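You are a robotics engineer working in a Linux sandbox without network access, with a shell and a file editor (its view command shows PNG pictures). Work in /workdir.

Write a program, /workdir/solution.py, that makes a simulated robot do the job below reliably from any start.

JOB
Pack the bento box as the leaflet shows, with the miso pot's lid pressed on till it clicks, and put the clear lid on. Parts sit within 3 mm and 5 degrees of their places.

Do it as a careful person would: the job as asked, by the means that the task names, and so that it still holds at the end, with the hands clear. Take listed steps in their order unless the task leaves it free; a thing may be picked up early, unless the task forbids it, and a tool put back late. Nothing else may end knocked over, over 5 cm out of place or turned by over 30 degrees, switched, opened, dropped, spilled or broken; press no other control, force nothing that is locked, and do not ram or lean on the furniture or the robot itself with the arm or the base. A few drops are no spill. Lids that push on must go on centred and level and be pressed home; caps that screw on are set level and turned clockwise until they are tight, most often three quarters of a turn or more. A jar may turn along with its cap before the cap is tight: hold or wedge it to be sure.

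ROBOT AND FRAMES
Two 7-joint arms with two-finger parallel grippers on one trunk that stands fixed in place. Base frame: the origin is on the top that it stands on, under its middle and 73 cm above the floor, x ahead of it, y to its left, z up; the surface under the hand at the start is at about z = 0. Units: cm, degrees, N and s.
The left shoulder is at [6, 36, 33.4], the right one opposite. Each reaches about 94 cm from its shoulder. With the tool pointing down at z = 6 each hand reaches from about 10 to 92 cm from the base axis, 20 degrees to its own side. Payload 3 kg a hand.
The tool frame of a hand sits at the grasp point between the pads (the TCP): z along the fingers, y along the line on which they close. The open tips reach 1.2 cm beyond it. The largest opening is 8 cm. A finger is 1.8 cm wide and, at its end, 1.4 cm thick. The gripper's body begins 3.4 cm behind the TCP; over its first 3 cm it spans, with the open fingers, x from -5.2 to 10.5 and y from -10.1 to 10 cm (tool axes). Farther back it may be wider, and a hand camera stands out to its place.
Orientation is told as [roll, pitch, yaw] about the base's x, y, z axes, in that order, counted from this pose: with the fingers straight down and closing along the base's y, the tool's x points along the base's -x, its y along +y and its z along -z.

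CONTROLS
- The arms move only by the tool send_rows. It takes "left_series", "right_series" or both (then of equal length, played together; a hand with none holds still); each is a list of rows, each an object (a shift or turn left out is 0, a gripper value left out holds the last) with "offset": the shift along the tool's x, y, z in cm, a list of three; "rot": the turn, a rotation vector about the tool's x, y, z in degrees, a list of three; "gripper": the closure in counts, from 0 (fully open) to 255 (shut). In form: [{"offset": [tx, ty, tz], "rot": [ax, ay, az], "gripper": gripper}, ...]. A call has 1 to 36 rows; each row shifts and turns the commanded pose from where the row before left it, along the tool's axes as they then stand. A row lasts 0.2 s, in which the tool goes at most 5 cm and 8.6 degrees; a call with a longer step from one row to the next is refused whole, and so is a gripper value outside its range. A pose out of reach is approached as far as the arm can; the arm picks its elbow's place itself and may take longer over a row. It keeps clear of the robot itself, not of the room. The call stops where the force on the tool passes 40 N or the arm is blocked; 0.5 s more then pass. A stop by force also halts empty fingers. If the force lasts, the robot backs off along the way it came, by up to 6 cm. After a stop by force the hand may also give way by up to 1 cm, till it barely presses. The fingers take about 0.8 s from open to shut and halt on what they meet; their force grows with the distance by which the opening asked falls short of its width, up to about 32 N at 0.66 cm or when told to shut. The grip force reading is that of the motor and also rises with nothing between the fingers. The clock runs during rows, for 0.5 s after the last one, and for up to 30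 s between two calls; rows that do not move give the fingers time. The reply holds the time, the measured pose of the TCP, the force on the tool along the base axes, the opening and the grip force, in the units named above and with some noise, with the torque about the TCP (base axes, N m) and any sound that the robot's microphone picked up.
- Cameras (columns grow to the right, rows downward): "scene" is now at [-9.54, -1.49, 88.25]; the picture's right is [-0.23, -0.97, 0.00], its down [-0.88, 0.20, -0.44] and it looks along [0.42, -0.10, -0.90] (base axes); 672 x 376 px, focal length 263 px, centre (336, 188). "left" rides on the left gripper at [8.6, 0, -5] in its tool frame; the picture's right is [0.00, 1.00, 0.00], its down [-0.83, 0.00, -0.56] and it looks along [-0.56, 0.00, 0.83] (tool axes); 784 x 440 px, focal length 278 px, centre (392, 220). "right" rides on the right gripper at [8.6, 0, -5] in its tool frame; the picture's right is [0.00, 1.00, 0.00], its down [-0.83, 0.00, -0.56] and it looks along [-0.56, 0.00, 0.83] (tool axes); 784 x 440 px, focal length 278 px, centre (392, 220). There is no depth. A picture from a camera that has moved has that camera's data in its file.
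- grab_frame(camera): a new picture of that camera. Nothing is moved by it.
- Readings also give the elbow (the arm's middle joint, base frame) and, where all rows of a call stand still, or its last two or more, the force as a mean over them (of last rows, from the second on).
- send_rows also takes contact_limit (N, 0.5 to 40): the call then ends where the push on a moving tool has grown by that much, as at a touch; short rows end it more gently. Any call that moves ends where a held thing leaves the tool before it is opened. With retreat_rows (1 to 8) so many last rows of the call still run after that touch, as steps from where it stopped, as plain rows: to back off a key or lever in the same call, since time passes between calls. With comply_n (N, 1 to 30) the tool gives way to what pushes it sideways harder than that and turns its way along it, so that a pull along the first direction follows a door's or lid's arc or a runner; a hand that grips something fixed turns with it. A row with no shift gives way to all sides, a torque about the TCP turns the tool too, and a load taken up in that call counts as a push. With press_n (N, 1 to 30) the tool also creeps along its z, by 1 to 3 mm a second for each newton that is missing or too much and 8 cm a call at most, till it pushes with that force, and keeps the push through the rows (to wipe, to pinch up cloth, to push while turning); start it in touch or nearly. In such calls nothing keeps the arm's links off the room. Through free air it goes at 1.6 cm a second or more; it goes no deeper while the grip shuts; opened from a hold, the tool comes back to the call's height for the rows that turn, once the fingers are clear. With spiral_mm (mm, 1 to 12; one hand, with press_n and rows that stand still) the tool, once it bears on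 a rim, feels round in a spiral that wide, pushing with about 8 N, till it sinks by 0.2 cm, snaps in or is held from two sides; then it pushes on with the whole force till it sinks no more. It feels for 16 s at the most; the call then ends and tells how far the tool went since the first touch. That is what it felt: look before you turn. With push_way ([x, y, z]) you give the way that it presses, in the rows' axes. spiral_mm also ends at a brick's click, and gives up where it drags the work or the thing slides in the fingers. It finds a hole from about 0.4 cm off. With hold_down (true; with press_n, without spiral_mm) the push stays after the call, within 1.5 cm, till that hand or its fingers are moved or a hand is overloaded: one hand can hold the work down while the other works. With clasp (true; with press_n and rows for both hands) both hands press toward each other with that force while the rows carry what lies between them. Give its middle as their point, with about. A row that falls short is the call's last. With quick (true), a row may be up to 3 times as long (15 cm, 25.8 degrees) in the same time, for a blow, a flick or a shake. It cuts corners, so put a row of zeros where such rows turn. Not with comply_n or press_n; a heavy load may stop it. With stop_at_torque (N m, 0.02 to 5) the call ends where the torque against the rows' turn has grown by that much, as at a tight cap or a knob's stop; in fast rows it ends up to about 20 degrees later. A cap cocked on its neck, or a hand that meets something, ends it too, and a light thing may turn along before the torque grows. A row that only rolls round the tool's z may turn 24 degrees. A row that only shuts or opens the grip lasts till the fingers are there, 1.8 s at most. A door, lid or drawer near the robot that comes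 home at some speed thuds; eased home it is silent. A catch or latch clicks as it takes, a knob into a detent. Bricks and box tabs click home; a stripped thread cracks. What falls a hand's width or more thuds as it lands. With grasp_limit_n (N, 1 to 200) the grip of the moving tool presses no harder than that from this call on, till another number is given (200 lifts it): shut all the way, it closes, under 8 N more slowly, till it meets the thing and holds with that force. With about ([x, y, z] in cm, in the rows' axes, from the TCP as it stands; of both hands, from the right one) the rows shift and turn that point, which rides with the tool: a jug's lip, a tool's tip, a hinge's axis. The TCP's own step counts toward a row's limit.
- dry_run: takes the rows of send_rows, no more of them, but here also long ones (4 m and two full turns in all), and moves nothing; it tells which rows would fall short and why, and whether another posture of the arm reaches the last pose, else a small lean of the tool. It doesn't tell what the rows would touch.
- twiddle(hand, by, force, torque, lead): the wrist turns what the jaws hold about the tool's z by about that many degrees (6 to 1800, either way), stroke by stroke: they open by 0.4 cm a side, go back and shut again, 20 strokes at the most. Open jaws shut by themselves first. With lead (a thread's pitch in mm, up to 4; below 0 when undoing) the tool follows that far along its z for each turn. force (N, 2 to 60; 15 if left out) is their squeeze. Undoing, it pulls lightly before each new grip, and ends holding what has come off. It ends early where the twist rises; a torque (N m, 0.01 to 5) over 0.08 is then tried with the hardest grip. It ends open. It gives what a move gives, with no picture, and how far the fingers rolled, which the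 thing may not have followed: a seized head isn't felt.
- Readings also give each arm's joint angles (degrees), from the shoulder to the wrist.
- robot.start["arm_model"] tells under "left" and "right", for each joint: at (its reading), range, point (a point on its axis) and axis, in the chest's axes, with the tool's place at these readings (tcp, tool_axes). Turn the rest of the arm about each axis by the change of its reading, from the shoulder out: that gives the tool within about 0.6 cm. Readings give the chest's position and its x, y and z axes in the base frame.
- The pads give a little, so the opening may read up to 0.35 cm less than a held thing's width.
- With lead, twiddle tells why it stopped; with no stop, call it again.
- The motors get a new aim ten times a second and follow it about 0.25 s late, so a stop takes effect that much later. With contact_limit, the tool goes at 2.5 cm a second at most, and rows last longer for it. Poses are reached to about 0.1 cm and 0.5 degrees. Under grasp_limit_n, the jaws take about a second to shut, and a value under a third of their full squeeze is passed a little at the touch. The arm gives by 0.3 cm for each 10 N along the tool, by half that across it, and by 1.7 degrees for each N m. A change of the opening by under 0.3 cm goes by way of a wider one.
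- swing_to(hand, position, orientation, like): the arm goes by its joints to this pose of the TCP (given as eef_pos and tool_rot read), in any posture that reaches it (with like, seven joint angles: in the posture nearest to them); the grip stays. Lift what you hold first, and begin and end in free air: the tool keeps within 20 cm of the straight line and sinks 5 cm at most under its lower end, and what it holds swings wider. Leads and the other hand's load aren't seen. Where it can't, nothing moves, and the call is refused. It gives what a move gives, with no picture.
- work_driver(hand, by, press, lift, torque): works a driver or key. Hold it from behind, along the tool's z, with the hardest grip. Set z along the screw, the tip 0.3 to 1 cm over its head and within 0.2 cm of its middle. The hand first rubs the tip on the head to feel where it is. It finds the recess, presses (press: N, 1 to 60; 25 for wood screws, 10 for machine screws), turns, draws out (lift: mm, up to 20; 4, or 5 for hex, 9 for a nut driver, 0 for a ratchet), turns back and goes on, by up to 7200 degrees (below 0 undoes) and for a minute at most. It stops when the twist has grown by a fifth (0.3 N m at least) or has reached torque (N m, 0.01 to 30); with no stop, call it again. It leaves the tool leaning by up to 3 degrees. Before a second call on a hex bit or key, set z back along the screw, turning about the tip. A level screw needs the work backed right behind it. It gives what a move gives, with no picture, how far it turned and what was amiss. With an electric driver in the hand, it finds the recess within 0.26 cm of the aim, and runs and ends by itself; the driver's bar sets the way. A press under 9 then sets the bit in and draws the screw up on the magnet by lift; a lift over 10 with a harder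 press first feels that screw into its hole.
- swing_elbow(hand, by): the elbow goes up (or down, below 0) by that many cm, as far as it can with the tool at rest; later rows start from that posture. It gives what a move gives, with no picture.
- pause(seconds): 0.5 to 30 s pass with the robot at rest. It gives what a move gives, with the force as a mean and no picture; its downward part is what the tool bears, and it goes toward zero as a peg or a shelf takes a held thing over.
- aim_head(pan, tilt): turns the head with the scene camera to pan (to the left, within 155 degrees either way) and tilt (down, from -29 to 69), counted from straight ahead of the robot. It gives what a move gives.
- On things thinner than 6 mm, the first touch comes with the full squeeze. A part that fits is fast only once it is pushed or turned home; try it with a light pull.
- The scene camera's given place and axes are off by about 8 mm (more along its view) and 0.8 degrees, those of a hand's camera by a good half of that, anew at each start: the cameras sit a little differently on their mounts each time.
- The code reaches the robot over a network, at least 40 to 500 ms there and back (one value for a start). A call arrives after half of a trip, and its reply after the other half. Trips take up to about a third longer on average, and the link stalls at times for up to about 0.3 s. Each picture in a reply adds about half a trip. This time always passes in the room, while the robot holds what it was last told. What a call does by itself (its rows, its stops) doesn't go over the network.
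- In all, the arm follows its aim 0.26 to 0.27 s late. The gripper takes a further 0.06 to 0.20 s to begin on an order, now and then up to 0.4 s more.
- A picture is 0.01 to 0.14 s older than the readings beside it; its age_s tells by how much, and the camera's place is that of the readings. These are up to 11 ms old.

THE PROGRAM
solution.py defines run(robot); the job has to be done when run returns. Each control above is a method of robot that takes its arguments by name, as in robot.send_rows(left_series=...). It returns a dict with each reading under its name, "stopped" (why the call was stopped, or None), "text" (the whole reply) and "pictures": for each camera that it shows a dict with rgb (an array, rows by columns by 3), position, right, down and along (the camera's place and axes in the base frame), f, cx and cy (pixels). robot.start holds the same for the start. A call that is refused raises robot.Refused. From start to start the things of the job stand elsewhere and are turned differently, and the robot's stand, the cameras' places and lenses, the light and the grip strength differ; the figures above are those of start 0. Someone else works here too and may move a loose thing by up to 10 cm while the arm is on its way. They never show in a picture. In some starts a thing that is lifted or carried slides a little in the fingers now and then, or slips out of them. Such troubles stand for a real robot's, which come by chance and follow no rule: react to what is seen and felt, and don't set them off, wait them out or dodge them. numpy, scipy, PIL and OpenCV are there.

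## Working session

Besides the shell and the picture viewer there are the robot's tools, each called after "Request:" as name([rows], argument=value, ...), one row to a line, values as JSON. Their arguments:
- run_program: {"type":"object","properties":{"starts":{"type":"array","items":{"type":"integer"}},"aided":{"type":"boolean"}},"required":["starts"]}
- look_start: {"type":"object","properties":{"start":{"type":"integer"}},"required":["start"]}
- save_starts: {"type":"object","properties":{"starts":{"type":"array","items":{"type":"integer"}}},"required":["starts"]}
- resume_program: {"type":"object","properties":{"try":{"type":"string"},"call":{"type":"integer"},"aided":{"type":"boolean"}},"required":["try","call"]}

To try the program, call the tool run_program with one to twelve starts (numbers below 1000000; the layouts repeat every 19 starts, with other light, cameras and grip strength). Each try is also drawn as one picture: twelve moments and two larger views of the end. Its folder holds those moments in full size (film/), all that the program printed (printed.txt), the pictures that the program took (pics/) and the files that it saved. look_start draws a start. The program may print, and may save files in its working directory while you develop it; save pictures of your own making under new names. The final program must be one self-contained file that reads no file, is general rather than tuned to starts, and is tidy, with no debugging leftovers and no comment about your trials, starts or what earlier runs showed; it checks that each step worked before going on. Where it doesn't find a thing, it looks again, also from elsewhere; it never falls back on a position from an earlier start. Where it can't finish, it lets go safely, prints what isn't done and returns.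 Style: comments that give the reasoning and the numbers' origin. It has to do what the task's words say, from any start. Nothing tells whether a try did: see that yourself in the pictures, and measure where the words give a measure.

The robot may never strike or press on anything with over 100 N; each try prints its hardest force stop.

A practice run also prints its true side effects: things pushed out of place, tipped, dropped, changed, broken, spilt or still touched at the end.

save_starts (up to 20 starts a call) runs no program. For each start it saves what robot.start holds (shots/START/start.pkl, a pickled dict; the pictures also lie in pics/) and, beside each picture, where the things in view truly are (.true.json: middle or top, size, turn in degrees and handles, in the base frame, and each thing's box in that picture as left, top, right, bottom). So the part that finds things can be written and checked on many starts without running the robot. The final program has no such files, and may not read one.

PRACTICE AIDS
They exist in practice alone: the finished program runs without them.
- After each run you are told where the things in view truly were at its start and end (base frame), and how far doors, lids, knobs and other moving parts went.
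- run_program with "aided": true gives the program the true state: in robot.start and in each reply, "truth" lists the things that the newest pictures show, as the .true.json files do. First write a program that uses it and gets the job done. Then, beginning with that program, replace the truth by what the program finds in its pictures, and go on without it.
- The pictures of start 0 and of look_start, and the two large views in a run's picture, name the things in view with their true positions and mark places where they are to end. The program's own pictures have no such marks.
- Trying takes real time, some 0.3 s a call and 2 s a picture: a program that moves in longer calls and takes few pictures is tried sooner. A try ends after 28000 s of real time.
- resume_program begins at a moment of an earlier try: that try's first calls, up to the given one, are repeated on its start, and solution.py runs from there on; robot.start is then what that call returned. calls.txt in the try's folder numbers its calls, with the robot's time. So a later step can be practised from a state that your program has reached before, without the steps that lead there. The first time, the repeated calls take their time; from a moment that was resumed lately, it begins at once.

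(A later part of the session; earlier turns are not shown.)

```bash
cd /workdir && cat src/22_tumbled.py src/25_dev.py
```

```text
# ------------------------------------------------------------------ seeing what has tumbled

def loft(rings, *paints):
    """A surface through rings of points, with the colour of each strip between two of them."""
    return np.array(rings, np.float32), paints * ((len(rings) - 1) // len(paints))


def lathed(profile, *paints):
    return loft([ring(width, width, z)[::3] for width, z in profile], *paints)


def frame_ring(a, b, z, counts):
    """Points spread along a rectangle, so many on each side and on each end."""
    corners = np.array([[a, b, 0], [-a, b, 0], [-a, -b, 0], [a, -b, 0], [a, b, 0]]) / 2 + [0, 0, z]
    return np.vstack([np.linspace(p, q, count, endpoint=False)
                      for p, q, count in zip(corners, corners[1:], counts * 2)])


def bar(length, width, low, high, paint):
    """An upright plate, as sections along its length."""
    stops = np.linspace(-length / 2, length / 2, int(length / 1.7) + 1)
    sections = [(0, 0, stops[0]), *((width, high - low, x) for x in stops), (0, 0, stops[-1])]
    return loft([frame_ring(*section, (1, 4))[:, [2, 0, 1]] + [0, 0, (low + high) / 2] for section in sections], paint)


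def globe(width, height, paint):
    angles = np.radians(np.arange(-90, 91, 30))
    return lathed(zip(width * np.cos(angles), height / 2 * (1 + np.sin(angles))), paint)


def can(bottom, top, height):
    return [(0, 0), (0.6 * bottom, 0), (bottom, 0), ((bottom + top) / 2, height / 2),
            (top, height), (0.6 * top, height), (0, height)]


# Each thing's whole surface, by which it is known however it lies.
SOLIDS = {
    BOX: [loft([frame_ring(24.4 - inset, 18.4 - inset, z, (16, 12)) for inset, z in (
        (0.5, 0), (0.3, 1.6), (0.1, 3.2), (0, RIM), (0.8, RIM), (0.8, 3.3), (0.8, 1.9), (0.8, FLOOR))], 'dark')],
    SHEET: [loft([[[x, LEAN * z, z] for x in np.linspace(-21, 21, 9)] for z in np.linspace(0, 26.2, 9)], 'print')],
    LONG_DIVIDER: [bar(23.4, 0.4, 0, 3.8, 'lacquer')],
    SHORT_DIVIDER: [bar(17.4, 0.4, 0, 3.8, 'lacquer')],
    RICE: [loft([ring(width, width, y, width / 4)[1::3][::-1, [0, 2, 1]] + [0, 0, 1.5] for width, y in (
        (0, -2.45), (2.0, -2.4), (2.85, -2.0), (2.85, -1), (2.9, 0), (2.85, 1), (2.85, 2.0), (2.0, 2.4), (0, 2.45))],
        *['white'] * 3, 'black', 'black', *['white'] * 3)],
    OMELETTE: [loft([ring(3.15 * k, 4.75 * k, z, 1.17 * k)[1::3] for k, z in can(1, 1, 2.36)], 'egg')],
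    GREEN_CUP: [lathed(can(3.9, 4.7, 2.05), 'green')],
    ORANGE_CUP: [lathed(can(3.9, 4.7, 2.05), 'orange')],
    MEATBALL: [globe(3.0, 2.9, 'meat')],
    TOMATO: [globe(2.8, 2.65, 'scarlet')],
    SUSHI: [lathed(can(2.95, 2.95, 2.56), 'filling', 'white', 'black', 'black', 'white', 'filling')],
    POT: [lathed([(0, 0), (2.7, 0), (2.75, 1.0), (2.75, 1.9), (2.35, 2.58), (2.0, 2.58), (0, 2.58)],
                 *['china'] * 5, 'brown')],
    POT_LID: [lathed(can(3.06, 3.06, 1.05), 'cobalt')],
    CLEAR_LID: [loft([frame_ring(25.4 - inset, 19.4 - inset, z, (8, 6))
                      for inset, z in ((0, 0), (0, 1.3), (0.8, 1.3), (0.8, 0), (0, 0))], 'dark'),
                bar(6.0, 1.2, 1.3, 3.3, 'dark')],
}
# These look the same upside down but for the marks on one face: whether that is the upper one.
MARKED = {OMELETTE: True, SUSHI: True, POT_LID: False}
# The match above which a thing is taken to be there, if not 0.55: midway between true and false ones.
FAINT = {MEATBALL: 0.3, CLEAR_LID: 0.3, LONG_DIVIDER: 0.35, SHORT_DIVIDER: 0.35}
RANDOM = np.random.default_rng(0)


def contrast(a, b):
    """How plainly colours differ, from 0 to 1; a sixth in brightness is plain."""
    return np.minimum(np.linalg.norm(a - b, axis=-1) / (np.abs(a + b) + 0.1).sum(-1) / 0.05, 1)


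class Clues:
    """What a picture has to tell about a part, once the known things are accounted for.

    Each of its maps has three layers: how much a pixel is of the part's colour, how much
    it counts (not at all where a known thing of that colour is), and the known things' distance.
    """

    def __init__(self, view, part, known):
        self.view, faces = view, []
        for thing in known:
            for rings, paints in SOLIDS[thing.part]:
                here = placed(thing.pose, rings)
                there = np.roll(here, -1, 1)
                quads = np.stack([here[:-1], there[:-1], there[1:], here[1:]], 2)
                distances = np.linalg.norm(quads - view.position, axis=3).max(2)
                faces += [(distances[k, n], paints[k], quads[k, n])
                          for k, n in np.argwhere(((quads - view.position) @ view.axes[2]).min(2) > 1)]
        names = sorted({paint for _, paint, _ in faces})
        distance, painted = np.full_like(view.clear, 999), np.full_like(view.clear, -1)
        for far, paint, quad in sorted(faces, key=lambda face: -face[0]):
            corners = np.round(view.project(quad)).astype(np.int32)
            cv2.fillConvexPoly(distance, corners, far)
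            cv2.fillConvexPoly(painted, corners, names.index(paint))
        explained = sum(view.paint(paint) * cv2.dilate(np.uint8(painted == k), np.ones((5, 5)))
                        for k, paint in enumerate(names)).clip(0, 1)
        shares = {paint: view.paint(paint) for _, paints in SOLIDS[part] for paint in paints}
        shares['any'] = np.max(list(shares.values()), axis=0)
        self.maps = {paint: np.dstack([share * (1 - explained) * view.clear, (1 - share * explained) * view.clear,
                                       distance]).astype(np.float32) for paint, share in shares.items()}
        # Nor does an edge tell anything where a known thing has one.
        self.maps['any'][cv2.morphologyEx(painted, cv2.MORPH_GRADIENT, np.ones((5, 5))) > 0, :2] = 0
        steps = cv2.morphologyEx(view.rgb, cv2.MORPH_GRADIENT, np.ones((5, 5)))
        self.maps['edge'] = self.maps['any'].copy()
        self.maps['edge'][..., 0] *= contrast(view.rgb, view.rgb - steps)

    def read(self, paint, pixels, distances):
        """The first two layers at these pixels, or nothing where a known thing is nearer."""
        layers = self.view.sample_many(self.maps[paint], pixels.reshape(-1, 2)).reshape(*distances.shape, 3)
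        return np.moveaxis(layers[..., :2], -1, 0) * (distances < layers[..., 2] + 0.3)

    def tally(self, points, paints, slack):
        """Counts (agreeing, visible, all) for each of many placings of a loft (placing, ring, point).

        They are given first for the faces' colours, then for a step in colour within `slack` cm of the outline.
        """
        view, counts = self.view, np.zeros((2, 3, len(points)))
        distances = np.linalg.norm(points - view.position, axis=3)
        here = view.project(points).astype(np.float32)
        there = np.roll(here, -1, 2)
        up, across = there[:, 1:] - here[:, :-1], here[:, 1:] - there[:, :-1]
        areas = np.maximum(across[..., 0] * up[..., 1] - across[..., 1] * up[..., 0], 0)
        middles = (here[:, 1:] + here[:, :-1] + there[:, 1:] + there[:, :-1]) / 4
        for k, paint in enumerate(paints):
            agreeing, visible = self.read(paint, middles[:, k], (distances[:, k] + distances[:, k + 1]) / 2)
            counts[0] += (np.array([agreeing, visible, np.ones_like(visible)]) * areas[:, k]).sum(2)
        # The outline runs between the faces that are turned to the camera and the others.
        shown = (areas > 0).astype(np.int8)
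        for start, end, side in ((here[:, 1:-1], there[:, 1:-1], shown[:, 1:] - shown[:, :-1]),
                                 (here[:, 1:], here[:, :-1], shown - np.roll(shown, 1, 2))):
            on = np.nonzero(side)
            middle, step, distance = (start[on] + end[on]) / 2, end[on] - start[on], distances[:, 1:][on]
            length = np.hypot(*step.T) + 1e-6
            inward = step[:, ::-1] * [1, -1] * (side[on] * np.maximum(slack * view.focal / distance, 1) / length)[:, None]
            inner, outer = (view.sample_many(view.rgb, middle + k * inward) for k in (1, -1))
            (own, visible), (beyond, _) = (self.read('any', middle + k * inward, distance) for k in (1, -1))
            agreeing = own * contrast(inner, outer) * (1 - 0.4 * beyond)
            counts[1] += [np.bincount(on[0], weights * length, len(points)) for weights in (agreeing, visible, 1)]
        return counts


def surface(part, pose):
    return placed(pose, SOLIDS[part][0][0].reshape(-1, 3))


def about_middle(part, middle, turn):
    """The pose of a thing with its middle there and this attitude."""
    return np.append(middle - turn.apply([0, 0, part.size[2] / 2]), turn.as_euler('ZYX', degrees=True))


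def rolled(part, pose, angle, axis='x'):
    return about_middle(part, middle_of(part, pose), attitude(pose) * Rotation.from_euler(axis, angle, degrees=True))


def guesses(clues, part, near, radius):
    """Attitudes and middles of a part, strewn over the pixels of its colours."""
    large, (length, _, height) = part.large, part.size
    spots = near[:2] + RANDOM.uniform(-1, 1, (400000, 2)) * (radius + length / 2)
    spots = np.c_[spots, RANDOM.uniform(0.2, 6.0 + 2 * large, len(spots))]
    seen = np.mean([clue.read('edge' if large else 'any', clue.view.project(spots), np.zeros(len(spots)))[0]
                    for clue in clues], axis=0) ** 4 + 1e-9
    spots = RANDOM.choice(spots, 24000 if large else 4000, p=seen / seen.sum())
    if not large:
        return Rotation.random(len(spots), RANDOM), spots
    # A long thing lies nearly level (a divider on any of its sides), and the spot is anywhere on its edges.
    angles = np.c_[RANDOM.uniform(-180, 180, len(spots)), RANDOM.normal(0, 8, (len(spots), 2))]
    angles[:, 2] += 90 * (part in DIVIDERS) * RANDOM.integers(0, 2, len(spots))
    turns, points = Rotation.from_euler('ZYX', angles, degrees=True), surface(part, np.zeros(4))
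    edges = points[(points[:, 2] < 0.1) | (points[:, 2] > points[:, 2].max() - 0.1)]
    middles = spots - turns.apply(RANDOM.choice(edges, len(spots)) - [0, 0, height / 2])
    within = (np.hypot(*(middles[:, :2] - near[:2]).T) < radius) & (middles[:, 2] > 0)
    return turns[within], middles[within]


def match(clues, part, turns, middles, slack):
    """How well each of many guesses agrees with the pictures: 1 at best.

    The outline counts the more, the nearer the guesses have come; for a divider, which is
    as red as the box's floor, it alone counts. In doubt, a thing lies low.
    """
    scores, turns = [], turns.as_matrix().transpose(0, 2, 1)
    for rings, paints in SOLIDS[part]:
        points = (rings.reshape(-1, 3) - [0, 0, part.size[2] / 2]) @ turns + middles[:, None]
        counts = sum(clue.tally(points.reshape(-1, *rings.shape), paints, slack) for clue in clues)
        colour, edges = counts[:, 0] / np.maximum(counts[:, 1], 0.6 * counts[:, 2] + 1e-6)
        sunk = np.maximum(-0.15 - points[..., 2].min(1), 0)
        scores.append(edges + (0.2 + slack) * (colour - edges) * (part not in DIVIDERS) - 0.3 * sunk)
    return np.mean(scores, axis=0) - 0.03 * (middles[:, 2] - 2)


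def climb(clues, part, turns, middles, free=1):
    """(match, pose) of the best guess, after all have climbed by ever smaller random steps.

    `free` scales the steps along and about the thing's own axes. The worse guesses are given up on the way.
    """
    size = np.array(part.size)
    scores = np.concatenate([match(clues, part, turns[k:k + 1000], middles[k:k + 1000], 0.4)
                             for k in range(0, len(middles), 1000)])
    # A turn moves the thing's far ends by as much as a shift does.
    scale = np.r_[1, 1, 1, 2 / np.hypot(size[[1, 2, 0]], size[[2, 0, 1]])] * free
    for step, keep in zip(np.geomspace(0.7, 0.04, 36), np.geomspace(200, 6, 36).astype(int)):
        parents = np.argsort(-scores)[:keep]
        keep, brood = len(parents), 700 // keep + 2
        moves = RANDOM.normal(0, step * scale, (keep, brood, 6)) * (RANDOM.random((keep, brood, 6)) < 0.5)
        moves[:, 0] = 0
        moves, parents = moves.reshape(-1, 6), np.repeat(parents, brood)
        middles = middles[parents] + turns[parents].apply(moves[:, :3])
        turns = turns[parents] * Rotation.from_rotvec(moves[:, 3:])
        scores = match(clues, part, turns, middles, np.clip(step, 0.1, 0.4))
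        fittest = scores.reshape(keep, brood).argmax(1) + brood * np.arange(keep)
        turns, middles, scores = turns[fittest], middles[fittest], scores[fittest]
    best = int(scores.argmax())
    return scores[best], about_middle(part, middles[best], turns[best])


def refine(clues, part, pose, free):
    return climb(clues, part, Rotation.concatenate([attitude(pose)] * 3), np.tile(middle_of(part, pose), (3, 1)), free)


def best_pose(clues, part, near, radius):
    """(match, pose) of the likeliest way in which a part lies within `radius` of a place.

    Of the poses that have the same outline, it is the most upright, unless a divider's slot tells.
    """
    score, pose = climb(clues, part, *guesses(clues, part, near, radius))
    if part in DIVIDERS:
        slotted = by_slot(clues, part, pose)
        if slotted is not None:
            score, pose = refine(clues, part, slotted, [0, 1, 1, 1, 1, 1])
            slotted = by_slot(clues, part, pose)
        if slotted is not None:
            return score, slotted
        score *= 0.65
    if part in BALLS:
        return score, about_middle(part, middle_of(part, pose), attitude([0, 0, 0, -90]))
    angles = (0, 90, 180, 270) if part is RICE else (0, 180) if part in (*MARKED, *DIVIDERS) else (0,)
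    return score, min((rolled(part, pose, angle, 'y') for angle in angles), key=tilt)


def by_slot(clues, part, pose):
    """A divider's pose set right by the slot in its middle. None if that does not show.

    The long divider has it in its upper half, the short one in its lower half.
    """
    shifts, plainness, facing = np.arange(-0.7, 0.7, 0.05 / part.size[0]) * part.size[0], 0, []
    for clue in clues:
        ray = attitude(pose).inv().apply(clue.view.position - pose[:3])
        grid = np.meshgrid([0.5, 0.8, 1.1, 1.4, 2.4, 2.7, 3.0, 3.3], shifts, indexing='ij')
        points = placed(pose, np.stack([grid[1], 0 * grid[0], grid[0]], -1))
        pixels = clue.view.project(points)
        visible = clue.read('lacquer', pixels, np.linalg.norm(points - clue.view.position, axis=2))[1]
        colours = clue.view.sample(clue.view.rgb, pixels).reshape(2, 4, -1, 3).mean(1)
        steps = (np.linalg.norm(colours - np.roll(colours, k, 1), axis=2) for k in (11, -11))
        notch = np.minimum(*steps) / (colours.sum(2).mean() + 0.1) * visible.reshape(2, 4, -1).mean(1)
        facing.append(abs(ray[1]) / np.linalg.norm(ray))
        # Glare crosses both halves.
        plainness += (notch - notch[::-1]) * facing[-1]
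    plainness = gaussian_filter1d(plainness, 3) / max(sum(facing), 0.8)
    note('   slot plainness', plainness.max(), np.array(facing))  # DEV
    # A slot comes to 0.07 or more, chance to 0.02.
    if plainness.max() < 0.04:
        return None
    upper, k = np.unravel_index(plainness.argmax(), plainness.shape)
    pose = np.append(placed(pose, [shifts[k], 0, 0]), pose[3:])
    return rolled(part, pose, 180 * (upper != (part is LONG_DIVIDER)))


def dark_lines(view, pose, x, y, height):
    """By how much fine lines dim each point of a grid on a thing's upper face."""
    face = placed(pose, np.stack([x, y, 0 * x + height], -1))
    light = np.log(view.sample(view.rgb, view.project(face)).sum(2) + 0.01)
    return cv2.morphologyEx(light, cv2.MORPH_BLACKHAT, cv2.getStructuringElement(cv2.MORPH_ELLIPSE, (7, 7)))


def markings(view, part, pose):
    """By how much dark lines (grains of rice, an omelette's spiral, a lid's hollow) dim a tenth of the upper face."""
    x, y = np.mgrid[-1.4:1.41:0.04, -1.4:1.41:0.04]
    return np.percentile(dark_lines(view, pose, x, y, part.size[2])[disc(0.8 * (part is not OMELETTE), 1.2)(x, y)], 90)


def grains(view, pose):
    """The pattern of the grains on a rice roll's upper face."""
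    return cv2.GaussianBlur(dark_lines(view, pose, *np.mgrid[-1.1:1.11:0.04, -2.25:2.26:0.04], 2.9), (0, 0), 1)


def resemblance(pattern, other):
    """How well the grains at both ends of two rice rolls correlate, either way round and shifted by up to 2 mm."""
    return max(np.mean([cv2.matchTemplate(turn[:, end], pattern[:, end][5:-5, 4:-4], cv2.TM_CCOEFF_NORMED).max()
                        for end in (slice(30), slice(-30, None))]) for turn in (other, other[::-1, ::-1].copy()))

import pickle,sys,traceback
np.set_printoptions(suppress=True,precision=2,linewidth=250)
TRACE=open('trace.txt','w',buffering=1)
NOTES=open('notes.txt','w',buffering=1)
def note(*a): print(*[('%.2f'%x if isinstance(x,float) else x) for x in a if x is not None],file=NOTES)
class Dev:
    def __init__(s): s.log=[];s.T=None;s.tag=None;s.calls=0;s.clock=0
    def wrap(s,robot):
        class R:
            Refused=robot.Refused;start=robot.start
            def __getattr__(_,n):
                def call(**k):
                    s.calls+=1;r=getattr(robot,n)(**k);s.clock=r.get('clock',s.clock)
                    try:
                        fr=[x.name for x in traceback.extract_stack()[-8:-1] if x.name not in('_send','move','<listcomp>','<genexpr>')][-3:];me=sys._getframe(1).f_locals.get('self');me=me if isinstance(me,Arm) else me.arm;sd=me.side
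                        if n=='dry_run': print(s.calls,n,sd,'/'.join(fr),r['text'][:600].replace('\n',' | '),file=TRACE)
                        elif n!='grab_frame':
                            at=np.r_[r[sd+'_eef_pos'],r[sd+'_tool_rot'][::-1]];e=at-me.aim;e[3]=wrap(e[3])
                            print(s.calls,'t%.0f'%s.clock,n[:5],sd[0],'/'.join(fr),'n%d'%len(k.get(sd+'_series',[])),'at',at.round(1),'e',e,'o%.2f'%r[sd+'_opening'],'F',np.round(r[sd+'_wrist_force'],1),'J',np.round(r[sd+'_joint angles']).astype(int),s.extra(r,300),file=TRACE)
                    except Exception as x: print(s.calls,n,'trace failed',repr(x),file=TRACE)
                    if n=='grab_frame':
                        s.T=r.get('truth');f=sys._getframe(1);P=f.f_locals['self'];a=P.arm
                        names=[x.name for x in traceback.extract_stack()[-6:-1] if x.name not in('look','look_from','look_down_on','<listcomp>','mark')]
                        s.log.append(dict(tag=s.tag or names[-1],side=a.side,truth=s.T or [],at=a.at,opening=a.opening,holding=a.holding,mount=P.mounts.get(a.side),box=P.box,call=s.calls,colour=P.colours.get(a.side),things=[(t.part.name,t.pose.copy()) for t in P.things]));s.tag=None
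                        pickle.dump(s.log,open('log.pkl','wb'));note('   [pic %d call %d t %.0f %s]'%(len(s.log)-1,s.calls,s.clock,s.log[-1]['tag']))
                    elif 'heard' in r.get('text','') or (r.get('stopped') and 'as much as was asked' not in r.get('text','')): note('   <%d>'%s.calls,s.extra(r))
                    return r
                return call
        return R()
    def extra(s,a,n=110):
        t=a['text'] if isinstance(a,dict) else a.text
        return ' | '.join(l[:n].replace('; the commanded pose is now the measured one','') for l in t.split('\n') if not l.startswith(('left','right','chest','head','clock','truth','stops so far')))
    def true(s,part,near):
        c=[t for t in s.T or [] if t['name']==part.name]
        if not c: return None,None
        t=min(c,key=lambda t:apart(t['centre'],near));return np.array([*t['centre'][:2],t['foot_top_z'][0],t['yaw']],float),t
    def error(s,part,pose):
        p,t=s.true(part,pose)
        if p is None: return None
        e=pose-p;e[3]=wrap(e[3],part.period) if part.period else 0
        return 'err %s'%e+(' tilt %d'%t['tilt'] if t['tilt']>1 else '')
    def slide(s,arm,part,held):
        p,t=s.true(part,arm.at)
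        if p is None: return None
        e=relative(arm.at[:4],p)-held;e[3]=wrap(e[3],part.period) if part.period else 0
        return 'slide %s tilt %d'%(e,t['tilt'])
    def result(s,part,pose,place,box):
        p,t=s.true(part,pose);b,_=s.true(BOX,pose)
        if p is None or b is None: return None
        b[3]=-90+wrap(b[3]+90,180);b[3]=np.clip(box[3],b[3]-.5,b[3]+.5);e=relative(b,p)-place;e[3]=wrap(e[3],part.period) if part.period else 0
        return '%s tilt %d top %.1f'%(e,t['tilt'],t['foot_top_z'][1])
    def lying(s,part,near):
        c=[t for t in s.T or [] if t['name']==part.name]
        if not c: return None
        t=min(c,key=lambda t:apart(t['centre'],near));return 'true %s yaw %d tilt %d'%(t['centre'],t['yaw'],t['tilt'])
    def mark(s,P,tag): s.tag=tag;P.look()
DEV=Dev()
```

```bash
cd /workdir && sed -n 1,520p src/30_job.py
```

```text
# ------------------------------------------------------------------ gripping

# tool: the tool's pose; width: of the thing between the fingers; opening: before closing;
# flaw: what speaks against it, on the scale of `Packer.effort`; odd: whether it is a makeshift.
Grip = namedtuple('Grip', 'arm tool width opening flaw odd', defaults=[0.0, False])
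HOVER = 4.6   # the last look is taken from this far above a grip
MEETING = np.array([39.0, 3.0, 20.0])   # where a divider changes hands: well within both arms' reach


def clearance(tool, opening, obstacles, width=np.inf):
    """Least distance (0.5 at most) between the hand and the obstacles' points, or the board's level.

    With the width of a thing to grip, the way of the closing fingers counts too.
    """
    axes, blocks = tool_axes(*tool[3:]), hand_blocks(opening)
    blocks[3:, 0, 1] = min(opening, width + 0.4) / 2
    lowest = tool[2] + np.minimum(blocks[:3, 0] * axes[2], blocks[:3, 1] * axes[2]).sum(1).min()
    x, y, z = axes.T @ obstacles.T - np.c_[tool[:3] @ axes]
    by_fingers = (np.abs(x) < 1.4) & (np.abs(y) < opening / 2 + 3.1) & (z < TIP + 0.5)
    points = np.c_[x, np.abs(y), z][by_fingers | (z < -2.9) & (np.abs(x) < 11.5) & (np.abs(y) < 10.6)]
    beyond = np.maximum(blocks[:, None, 0] - points, points - blocks[:, None, 1])
    gaps = np.linalg.norm(np.maximum(beyond, 0), axis=2) + np.minimum(beyond.max(2), 0)
    return min(gaps.min(initial=0.5), lowest - BOARD)


def wall_points(part, pose, inset=0.0):
    """Points all over a thing's sides."""
    a, b, height = np.array(part.size) - [2 * inset, 2 * inset, 0]
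    if part is CLEAR_LID:
        height = 1.3
    if part.period == 180:
        corners = np.array([[a, b], [-a, b], [-a, -b], [a, -b], [a, b]]) / 2
        edge = np.vstack([np.linspace(p, q, int(apart(p, q) / 0.6) + 2)
                          for p, q in zip(corners, corners[1:])])
    else:
        edge = heading(np.arange(0, 360, 15)).T * a / 2
    return placed(pose, np.vstack([np.c_[edge, np.full(len(edge), z)] for z in np.arange(height, 0, -1.0)]))


def inside(part, pose, points, margin=0.0):
    """Which of these points lie within a thing."""
    x, y, z = np.abs(attitude(pose).inv().apply(points - middle_of(part, pose))).T
    a, b, c = np.array(part.size) / 2 + margin
    return (z < c) & ((x < a) & (y < b) if part.period == 180 else np.hypot(x, y) < a)


def covers(part, pose, point, margin=0.0):
    """Whether a point lies within a thing's outline, seen from above."""
    return bool(inside(part, pose, np.append(point[:2], middle_of(part, pose)[2]), margin))


def lowest_tip(tool, opening):
    return placed(tool, list(product((-0.9, 0.9), (-opening / 2 - 1.4, opening / 2 + 1.4), [-TIP])))[:, 2].min()


def tool_to_touch(point, angles):
    """The tool's pose that has its shut tips on a point. A leaning hand touches with their lower edge."""
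    return np.r_[point - tool_axes(*angles) @ [-0.9 * np.clip(angles[1] / 10, -1, 1), 0, TIP], angles]


def drawn_back(tool, by):
    """The pose `by` cm higher in the plane between the fingers."""
    return np.r_[placed(tool * [1, 1, 1, 1, 0, 1], [0, 0, by]), tool[3:]]


def holds(part):
    """Every way in which fingers can close on a part, in its own frame.

    Each is the hand's turn, roll and lean, the width between the fingers and the point that they meet.
    """
    height = part.size[2]
    if part is CLEAR_LID:
        return [((turn, 0, lean), 1.2, (0, 0, height)) for turn in (0, 180) for lean in (0, 15, 25, 33, 40)]
    if part in DIVIDERS:
        # One that has to change hands is held 7 cm or more off its middle, to leave room for the other hand.
        ends = np.outer((7, 8.5, 10) if part is LONG_DIVIDER else (7,), (-1, 1)).ravel()
        return [((turn, roll, 0), height if roll % 180 else part.size[1], (x, 0, height / 2 + 1.5 * heading(roll)[0]))
                for turn in (0, 180) for roll in (0, 90, 180, 270) for x in (ends if roll else (0, -3, 3, -6, 6))]
    turns = [*product(range(0, 360, 90 if part.period == 180 else 15), [0]), (0, 90), (0, -90)]
    return [((turn, roll, lean), height if roll else part.size[turn % 180 == 0], (0, 0, height / 2))
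            for turn, roll in turns for lean in range(-180, 180, 5)]


def purchases(thing, tool):
    """Where the pads can take hold, for a tool whose TCP is at the point of one of the `holds`; the best first.

    Each is its flaw, how far the tips go past that point, and how far aside. They may
    stop short of it where the thing's sides run parallel that far.
    """
    part = thing.part
    x, y, z = ((surface(part, thing.pose) - tool[:3]) @ tool_axes(*tool[3:])).T
    flat = not (part.large or part in BALLS)
    faces = [np.r_[[[0, 0]], 0.8 * np.c_[x, z][flat & (out > out.max() - 0.12)]] for out in (y, -y)]
    return sorted((30 * (1.3 - depth) + 50 * abs(aside), depth, aside)
                  for depth in (1.3, 0.9, 0.6, 0.35, 0.15, -0.15, -0.45, -0.7) if depth < part.size[2] / 2 + 0.2
                  for aside in ((0,) if part.large else (0, 0.35, -0.35, 0.65, -0.65, 1.1, -1.1))
                  if all(((abs(face[:, 0] - aside) < 0.7) & (face[:, 1] < depth - 0.14)).any() for face in faces))


def righting_lean(held):
    """The tool's pose, at the origin, whose lean makes a thing held at `held` as upright as it can."""
    up = frame(held)[:3, 2]
    return np.array([0, 0, 0, 0, np.clip(bearing([up[2], -up[0]]), -35, 55), 0])


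def tool_to_put(goal, held, like):
    """The tool's pose, near `like`, that brings a thing held at `held` (in its frame) to `goal`."""
    tool = np.r_[compose(goal, relative(held, np.zeros(4))), like[4:]]
    tool[3] = like[3] + wrap(tool[3] - like[3])
    return tool


# ------------------------------------------------------------------ the table

# Places from which the hand's camera looks down to search the table; the first
# three take in all of it, the others look past what the fingers may have hidden.
STATIONS = [(38, -5, 40), (40, -33, 34), (31, 20, 34),
            (46, 8, 34), (38, 28, 30), (46, -18, 32), (28, -32, 32), (22, 8, 30), (48, -40, 36)]
# Things that are easily told go first; a doubtful one can't then be taken to lie on them.
SEARCH_ORDER = (CLEAR_LID, POT_LID, GREEN_CUP, ORANGE_CUP, OMELETTE, SUSHI, RICE, POT,
                LONG_DIVIDER, SHORT_DIVIDER, TOMATO, MEATBALL)
SURE = 0.4    # likeness times the outline's support, above which a thing counts as seen


class Table:
    """What is where, as seen by the hands' cameras."""

    def __init__(self, robot):
        self.robot = robot
        self.arms = {side: Arm(robot, side) for side in ('right', 'left')}
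        self.mounts, self.colours = {}, {}
        self.arm = None      # the one at work; the other waits out of its way
        self.box = None
        self.things = []
        self.tops_of_rice = []
        self.dead_ends = []  # free spots at which the hand has failed to set a thing down

    @property
    def other(self):
        return next(arm for arm in self.arms.values() if arm is not self.arm)

    def look(self, load=3.3):
        arm = self.arm
        picture = self.robot.grab_frame(camera=arm.side)['pictures'][arm.side]
        view = View(picture, arm.at[:3], self.mounts.get(arm.side, np.zeros(6)), arm.opening, load * arm.holding)
        self.colours[arm.side] = table_colour(view, self.colours.get(arm.side))
        if self.colours[arm.side] is None:
            raise Trouble('the table is not to be seen')
        view.balance(self.colours[arm.side])
        return view

    def look_from(self, x, y, z, yaw=0.0, pitch=CAMERA_DOWN):
        """Looks with the camera there, or as near to that as the arm gets with ease."""
        arm = self.arm
        tool = tool_for_camera(x, y, z, yaw, pitch)
        tool[3] = arm.yaw_for(tool, yaw)
        tool, opening = arm.eased(tool), None if arm.holding else 8
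        if not arm.travel(tool, opening=opening):
            arm.lift_elbow(0)
            arm.travel(tool, opening=opening)
        return self.look()

    def look_down_on(self, place, z, pitch=24.0):
        """Looks straight down on a place, with as little turning of the hand as will do.

        At the usual pitch the place shows well clear of the fingers.
        """
        arm = self.arm
        if arm.holding:
            # A load is kept level, so the camera stands back instead.
            back = (z - RIM) * np.tan(np.radians(25.5 - arm.aim[4]))
            return self.look_from(*place[:2] - back * heading(arm.aim[3]), z, *arm.aim[3:5])

        def awkwardness(yaw):
            tool = tool_for_camera(*place[:2], z, yaw, pitch)
            return (abs(yaw - arm.aim[3]) + 60 * max(0, 3 - arm.ease(tool))
                    + 60 * max(0, 12 - arm.base_gap(tool)))
        yaws = [arm.aim[3], *arm.sign * np.arange(0.0, 181, 45)]
        return self.look_from(*place[:2], z, min(yaws, key=awkwardness), pitch)

    def look_round(self, place, z):
        """Four pictures of a place: from above, and from 29 degrees to three sides."""
        views = [self.look_down_on(place, z)]
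        yaw = self.arm.aim[3]
        for turn, pitch in ((65, 32), (180, 5), (295, 32)):
            views.append(self.look_from(*place[:2] + 0.55 * z * heading(yaw + turn), z, yaw, pitch))
        return views

    def use(self, arm):
        if arm is self.arm:
            return
        for other in self.arms.values():
            if other is not arm:
                other.park()
        self.arm = arm
        if self.box is None:
            # The hand starts above the leaflet, which stands 26 cm high.
            arm.move(raised(arm.aim, max(arm.aim[2], 34)))
        elif arm.side not in self.mounts:
            self.calibrate()

    def calibrate(self):
        """Finds how the camera really sits on the hand: it may be off by up to 1 cm.

        Shifted views tell the camera's turn, turned views its shift.
        """
        s = self.arm.sign
        for _ in range(3):
            views = [self.look_from(self.box[0] + dx, self.box[1] + dy, *rest) for dx, dy, *rest in (
                (3, 14 * s, 27), (3, -14 * s, 27), (-6, 0, 20, 0, 0),
                (0, -11 * s, 19, 90 * s, 0), (9, 0, 20, 180 * s, 0))]
            mount, box, agreement = calibrate(views, self.box)
            note('calibrated', self.arm.side, mount, box, agreement)  # DEV
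            # The box may have been moved between the pictures; one more has to bear them out.
            if agreement > 0.4:
                self.mounts[self.arm.side] = mount
                self.set_box(box)
                self.locate_box()
                if apart(box, self.box) < 0.25:
                    return
            else:
                self.find_box()
        raise Trouble('the box does not keep still enough to set the camera by')

    def packed(self, part):
        return next((thing for thing in self.things if thing.part is part and thing.place is not None), None)

    def seat(self, part):
        """The packed thing that `part` belongs in or on, if any."""
        return self.packed(SEATS[part][0]) if part in SEATS else None

    def foot_height(self, view, part, pose):
        """What a thing stands on: its seat, the box's floor, the rack, the board or the table."""
        if part in (BOX, CLEAR_LID):
            return 0.0
        seats = CUPS if part in BALLS else SEATS.get(part, ())[:1]
        for thing in self.things:
            if thing.part in seats and not thing.tumbled and apart(thing.pose, pose) < 1.5:
                return thing.pose[2] + SEATS[part][1]
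        if covers(BOX, self.box, pose):
            return FLOOR
        if part in DIVIDERS:
            return RACK
        around = view.project(pose[:3] * [1, 1, 0] + ring(*np.add(part.size[:2], 1.6), BOARD))[None]
        board, table = (view.sample(view.paint(paint), around).sum() for paint in ('board', 'table'))
        return BOARD if board > table else 0.0

    @staticmethod
    def measure(view, part, pose):
        """Fits a thing that is near `pose`. Gives its pose, and how sure it is to be there."""
        pose, agreement = fit(view, part, pose, (0, 1, 3) if part.period == 180 else (0, 1))
        if part is SUSHI:
            turn = filling_turn(view, pose)
            if turn is None:
                return pose, 0.0
            pose[3] += wrap(turn - pose[3])
        return pose, agreement * min(likeness(view, part, pose), 1)

    def candidates(self, view, part, middle, radius):
        """(sureness, pose) of all that looks like `part` near a place, the surest first."""
        level = {BOX: 0, CLEAR_LID: 0, LONG_DIVIDER: RACK, SHORT_DIVIDER: RACK}.get(part, BOARD / 2)
        found = []
        for pose in matches(view, part, middle, radius, level):
            foot = self.foot_height(view, part, pose)
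            ray = pose[:3] + [0, 0, part.size[2] * 0.7] - view.position
            pose[:3] += ray * (foot - level) / ray[2]
            pose, sureness = self.measure(view, part, pose)
            found.append((sureness, pose))
        return sorted(found, key=lambda entry: -entry[0])

    def taken(self, part, pose, but=None):
        """Whether this place is known to hold another thing that `part` doesn't stack with."""
        stacks = [{top, seat} for top, (seat, _) in SEATS.items()]
        return any(covers(thing.part, thing.pose, pose, 0.5) or covers(part, pose, thing.middle)
                   for thing in self.things
                   if thing is not but and not (thing.place is not None and {part, thing.part} in stacks))

    def believable(self, sureness, pose):
        """The box's walls mirror things, so it takes more to believe in one there."""
        return sureness > SURE + 0.15 * covers(BOX, self.box, pose, 1.0)

    def find_box(self):
        for station in STATIONS:
            view = self.look_from(*station)
            for pose in matches(view, BOX, view.position, 22, 0)[:2]:
                # Till the camera is set, the box may seem 1 cm too high or too low.
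                pose, agreement = fit(view, BOX, pose, (0, 1, 2, 3), 1.0)
                if agreement * likeness(view, BOX, pose) > 0.65:
                    self.set_box(pose * [1, 1, 0, 1])
                    return
        raise Trouble('the box is not to be found')

    def find_leaflet(self):
        """It stands beyond the box, where a leaning hand could meet it."""
        for shift in (0, 12, -12):
            view = self.look_from(self.box[0] + 8, self.box[1] + shift, 40, 0, 20)
            for pose in matches(view, SHEET, self.box + [26, 0, 0, 0], 16, 0)[:2]:
                pose, agreement = fit(view, SHEET, pose, reach=1.5)
                note('leaflet', pose, agreement, likeness(view, SHEET, pose))  # DEV
                if agreement * likeness(view, SHEET, pose) > SURE:
                    for arm in self.arms.values():
                        arm.leaflet = pose
                    return
        raise Trouble('the leaflet is not to be found')

    def set_box(self, pose):
        """The box is the same both ways round; its x axis is taken to point to the right."""
        pose[3] = -90 + wrap(pose[3] + 90, 180)
        for thing in self.things:
            if covers(BOX, self.box, thing.middle):
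                thing.pose = compose(pose, relative(self.box, thing.pose))
        self.box = pose

    def see_box(self, view):
        """Measures the box again. Tells whether the picture showed it well."""
        pose, sureness = fit(view, BOX, self.box, reach=0.5)
        if sureness < 0.55:
            for sureness, pose in self.candidates(view, BOX, self.box, 13)[:1]:
                sureness -= 0.1
        note('   box', pose - self.box, sureness, DEV.error(BOX, pose))  # DEV
        if sureness >= 0.55:
            self.set_box(pose)
        return sureness >= 0.55

    def locate_box(self):
        """Measures the box with all of its rim in view, looking again if it has moved."""
        low = 31 if self.arm.holding else 26
        for z in (low, low + 9, low + 2):
            before = self.box
            if (self.see_box(self.look_down_on(self.box, z, CAMERA_DOWN))
                    and apart(before, self.box) < 2 and z < low + 9):
                return
        self.find_box()

    def box_still(self, view):
        """Whether a close, slanting picture (good to 0.2 cm) shows the box where it was."""
        pose, agreement = fit(view, BOX, self.box, reach=0.5, strict=False)
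        note('   box still?', pose - self.box, agreement, DEV.error(BOX, self.box))  # DEV
        return agreement > 0.45 and apart(pose, self.box) < 0.3 and abs(pose[3] - self.box[3]) < 1.3

    def survey(self):
        """Finds all that is still to be packed, looking from one station after another."""
        wanted = [part for part, _ in LEAFLET]
        self.things = [thing for thing in self.things if thing.place is not None]
        for thing in self.things:
            wanted.remove(thing.part)
        views = [self.look_from(*station) for station in STATIONS[:2]]
        for station in STATIONS[2:]:
            views.append(self.look_from(*station))
            for part in SEARCH_ORDER:
                found = [entry for view in views if part in wanted
                         for entry in self.candidates(view, part, view.position, 0.75 * view.position[2])]
                for sureness, pose in sorted(found, key=lambda entry: -entry[0]):
                    if part in wanted and not self.taken(part, pose) and self.believable(sureness, pose):
                        self.things.append(Thing(part, pose))
                        wanted.remove(part)
                        note('found', part.name, pose, sureness, DEV.error(part, pose))  # DEV
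            if not wanted:
                return
            views = []
        raise Trouble('not found: ' + ', '.join(part.name for part in wanted))

    def seek(self, view, thing, near, radius):
        """(sureness, pose) of the best match for an upright thing near a place that is not another thing."""
        return next((entry for entry in self.candidates(view, thing.part, near, radius)
                     if not self.taken(thing.part, entry[1], thing)), (0.0, thing.pose))

    def see(self, view, thing, radius=13.0):
        """Measures a thing again, where it was or else near by. Tells whether it was seen."""
        part = thing.part
        pose, sureness = self.measure(view, part, thing.pose)
        if sureness < SURE + 0.15:
            other = self.seek(view, thing, thing.pose, radius)
            if other[0] > sureness + 0.1:
                sureness, pose = other
        note('   see', part.name, pose, '%.2f' % sureness, DEV.error(part, pose))  # DEV
        if sureness > SURE:
            thing.seen_at(pose)
        return sureness > SURE

    def see_divider(self, thing):
        """Measures the loose dividers near this one. Tells whether it was seen.

        With an end hidden, one passes for the other; so each has to show both its ends.
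        """
        around = thing.pose
        for back, z in ((3.5, 24), (7.0, 27), (0.5, 22)):
            view = self.look_from(around[0] - back, around[1], z, wrap(around[3] + 90, 180), 14)
            for divider in self.things:
                if divider.part in DIVIDERS and divider.place is None and not divider.tumbled:
                    poses = (between_ends(view, divider.part, pose)
                             for sureness, pose in self.candidates(view, divider.part, around, 13) if sureness > SURE)
                    pose = next((pose for pose in poses if pose is not None), None)
                    note('   ends', divider.part.name, None if pose is None else DEV.error(divider.part, pose))  # DEV
                    if pose is not None:
                        divider.seen_at(pose)
            if thing.pose is not around:
                return True
        return False

    def inspect(self, thing):
        """Measures the box, then a thing in it (a ball with its cup) from above. Tells whether it was seen."""
        self.locate_box()
        # The lamp may glare in one picture, so the next is taken from a little aside.
        for shift, z in (((0, 0), 18), ((1.5, 1.5), 21), ((-1.5, -1.5), 17), ((0, 0), 24)):
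            view = self.look_down_on(thing.pose[:2] + shift, z)
            if self.see(view, thing, 2.0):
                cup = self.seat(thing.part) if thing.part in BALLS else None
                group = [thing, cup] if cup and self.see(view, cup, 2.0) else [thing]
                # The rim in the same picture cancels the arm's error, but the part
                # of it that shows from so near is too small to be trusted far.
                rim, agreement = fit(view, BOX, self.box, reach=0.2)
                note('   rim', rim - self.box, agreement)  # DEV
                if agreement > 0.3 and apart(rim, self.box) < 0.2 and abs(rim[3] - self.box[3]) < 0.6:
                    for each in group:
                        each.pose = compose(self.box, relative(rim, each.pose))
                return True
        return False

    def clues(self, views, thing):
        known = [Thing(BOX, self.box), Thing(SHEET, self.arm.leaflet), *self.things]
        return [Clues(view, thing.part, [other for other in known if other is not thing]) for view in views]

    def examine(self, thing, near):
        """Looks all round a place for a thing that may lie anyhow. Tells whether it is there."""
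        part = thing.part
        for radius in (12, 5) if part.large else (6, 3):
            views = self.look_round(near, 32 if part.large else 18)
            # A fall may have pushed the neighbours about.
            for other in self.things:
                if not (other is thing or other.tumbled or other.part.large) and apart(other.pose, near) < 8:
                    self.see(views[0], other, 2.5)
            clues = self.clues(views, thing)
            score, pose = best_pose(clues, part, near, radius)
            aside, near = apart(near, middle_of(part, pose)), middle_of(part, pose)
            note('   examine', part.name, '%.2f' % score, near, pose[3:], 'tilt %.0f' % tilt(pose), DEV.lying(part, near))  # DEV
            if score < FAINT.get(part, 0.55):
                return False
            if aside < radius / 2:
                break
        expected = frame(thing.pose)[:3, 2]
        thing.seen_at(self.standing(clues, part, pose))
        if part in MARKED and tilt(thing.pose) < 40:
            # A marked face comes to 4 % or more, a plain one to 2.5 % at most.
            upright = (np.median([markings(view, part, thing.pose) for view in views]) > 0.032) == MARKED[part]
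        else:
            # On its side it hides both faces; a wrong guess shows once it has been stood up.
            upright = part not in MARKED or frame(pose)[:3, 2] @ expected > 0
        if not upright:
            thing.pose = rolled(part, thing.pose, 180)
        elif part is RICE and not (thing.tumbled or self.top_up(thing)):
            # Turned on by a quarter each time, it comes to the right side within three goes.
            thing.pose = rolled(part, thing.pose, 90, 'y')
        thing.fallen |= thing.tumbled
        note('   LIES', thing.pose, 'tilt %.0f' % tilt(thing.pose))  # DEV
        return True

    def top_up(self, roll):
        """Whether a rice roll lies on the side that it was served on. In doubt, it does.

        The rolls are moulded alike, so those that have never fallen show the grains of the top.
        """
        def pattern(thing):
            view = self.look_down_on(thing.pose, 16.5, 20)
            return [grains(view, thing.pose)] if self.see(view, thing, 2.0) else []
        if not self.tops_of_rice:
            self.tops_of_rice = [top for other in self.things
                                 if other.part is RICE and not (other is roll or other.fallen) for top in pattern(other)]
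        scores = [resemblance(top, own) for own in pattern(roll) for top in self.tops_of_rice]
        note('   GRAINS', np.array(scores), DEV.lying(RICE, roll.pose))  # DEV
        # The same side comes to 0.45 or more, another to 0.35 at most.
        return max(scores, default=1) > 0.4

    def standing(self, clues, part, pose):
        """The upright pose of a thing, if standing on the ground agrees with the pictures about as well as `pose`."""
        middle = middle_of(part, pose)
        if part in DIVIDERS and middle[2] < 0.4:
            # Nothing is thin enough to lie under it, so it is flat on the table.
            flat = attitude([*middle, pose[3], 0, np.copysign(90, pose[5])])
            return about_middle(part, np.append(middle[:2], part.size[1] / 2), flat)
        if part in DIVIDERS or tilt(pose) > 32:
            return pose
        level = np.r_[middle[:2], 0, pose[3]]
        level[2] = self.foot_height(clues[0].view, part, level)
        (free, _), (score, refined) = refine(clues, part, pose, 0), refine(clues, part, level, [1, 1, 0, 0, 0, 1])
        # How far one edge would be lifted, and how far the middle; the pictures leave this much in doubt.
        slant, rise = np.radians(tilt(pose)) * max(part.size), middle[2] - middle_of(part, level)[2]
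        if score < 0.85 * free and (slant > 0.9 or abs(rise) > 0.6):
            return pose
        measured = [self.measure(clue.view, part, refined[:4]) for clue in clues]
        level, sureness = max(measured, key=lambda entry: entry[1])
        return level if sureness > SURE else pose

    def find(self, thing):
        """Looks for a thing that is not where it was: round that place, then all over."""
        part, thing.place = thing.part, None
        note('   FIND', part.name)  # DEV
        # The clear lid may lie on the box, and hide it.
        if part is not CLEAR_LID:
            self.locate_box()
        if thing.fallen and self.examine(thing, thing.middle):
            return
        for station in (None, *STATIONS):
            view = self.look_from(*station) if station else self.look_down_on(thing.middle, 27)
            radius = 0.75 * view.position[2]
            sureness, pose = self.seek(view, thing, view.position, radius)
            if self.believable(sureness, pose) and not thing.fallen:
                thing.seen_at(pose)
                note('   found', pose, sureness, DEV.error(part, pose))  # DEV
                return
            score, pose = best_pose(self.clues([view], thing), part, view.position, radius)
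            note('   search', '%.2f' % score, middle_of(part, pose), DEV.lying(part, pose))  # DEV
            if score > FAINT.get(part, 0.55) and self.examine(thing, middle_of(part, pose)):
                return
        self.survey()

    def obstacles(self, *but):
        """Points all over the box, the other things, the leaflet's foot and the dividers' rack (12 x 8 x 2.2)."""
        others = [thing for thing in self.things if thing not in but]
        first, second = (thing.pose if thing.home is None else thing.home
```

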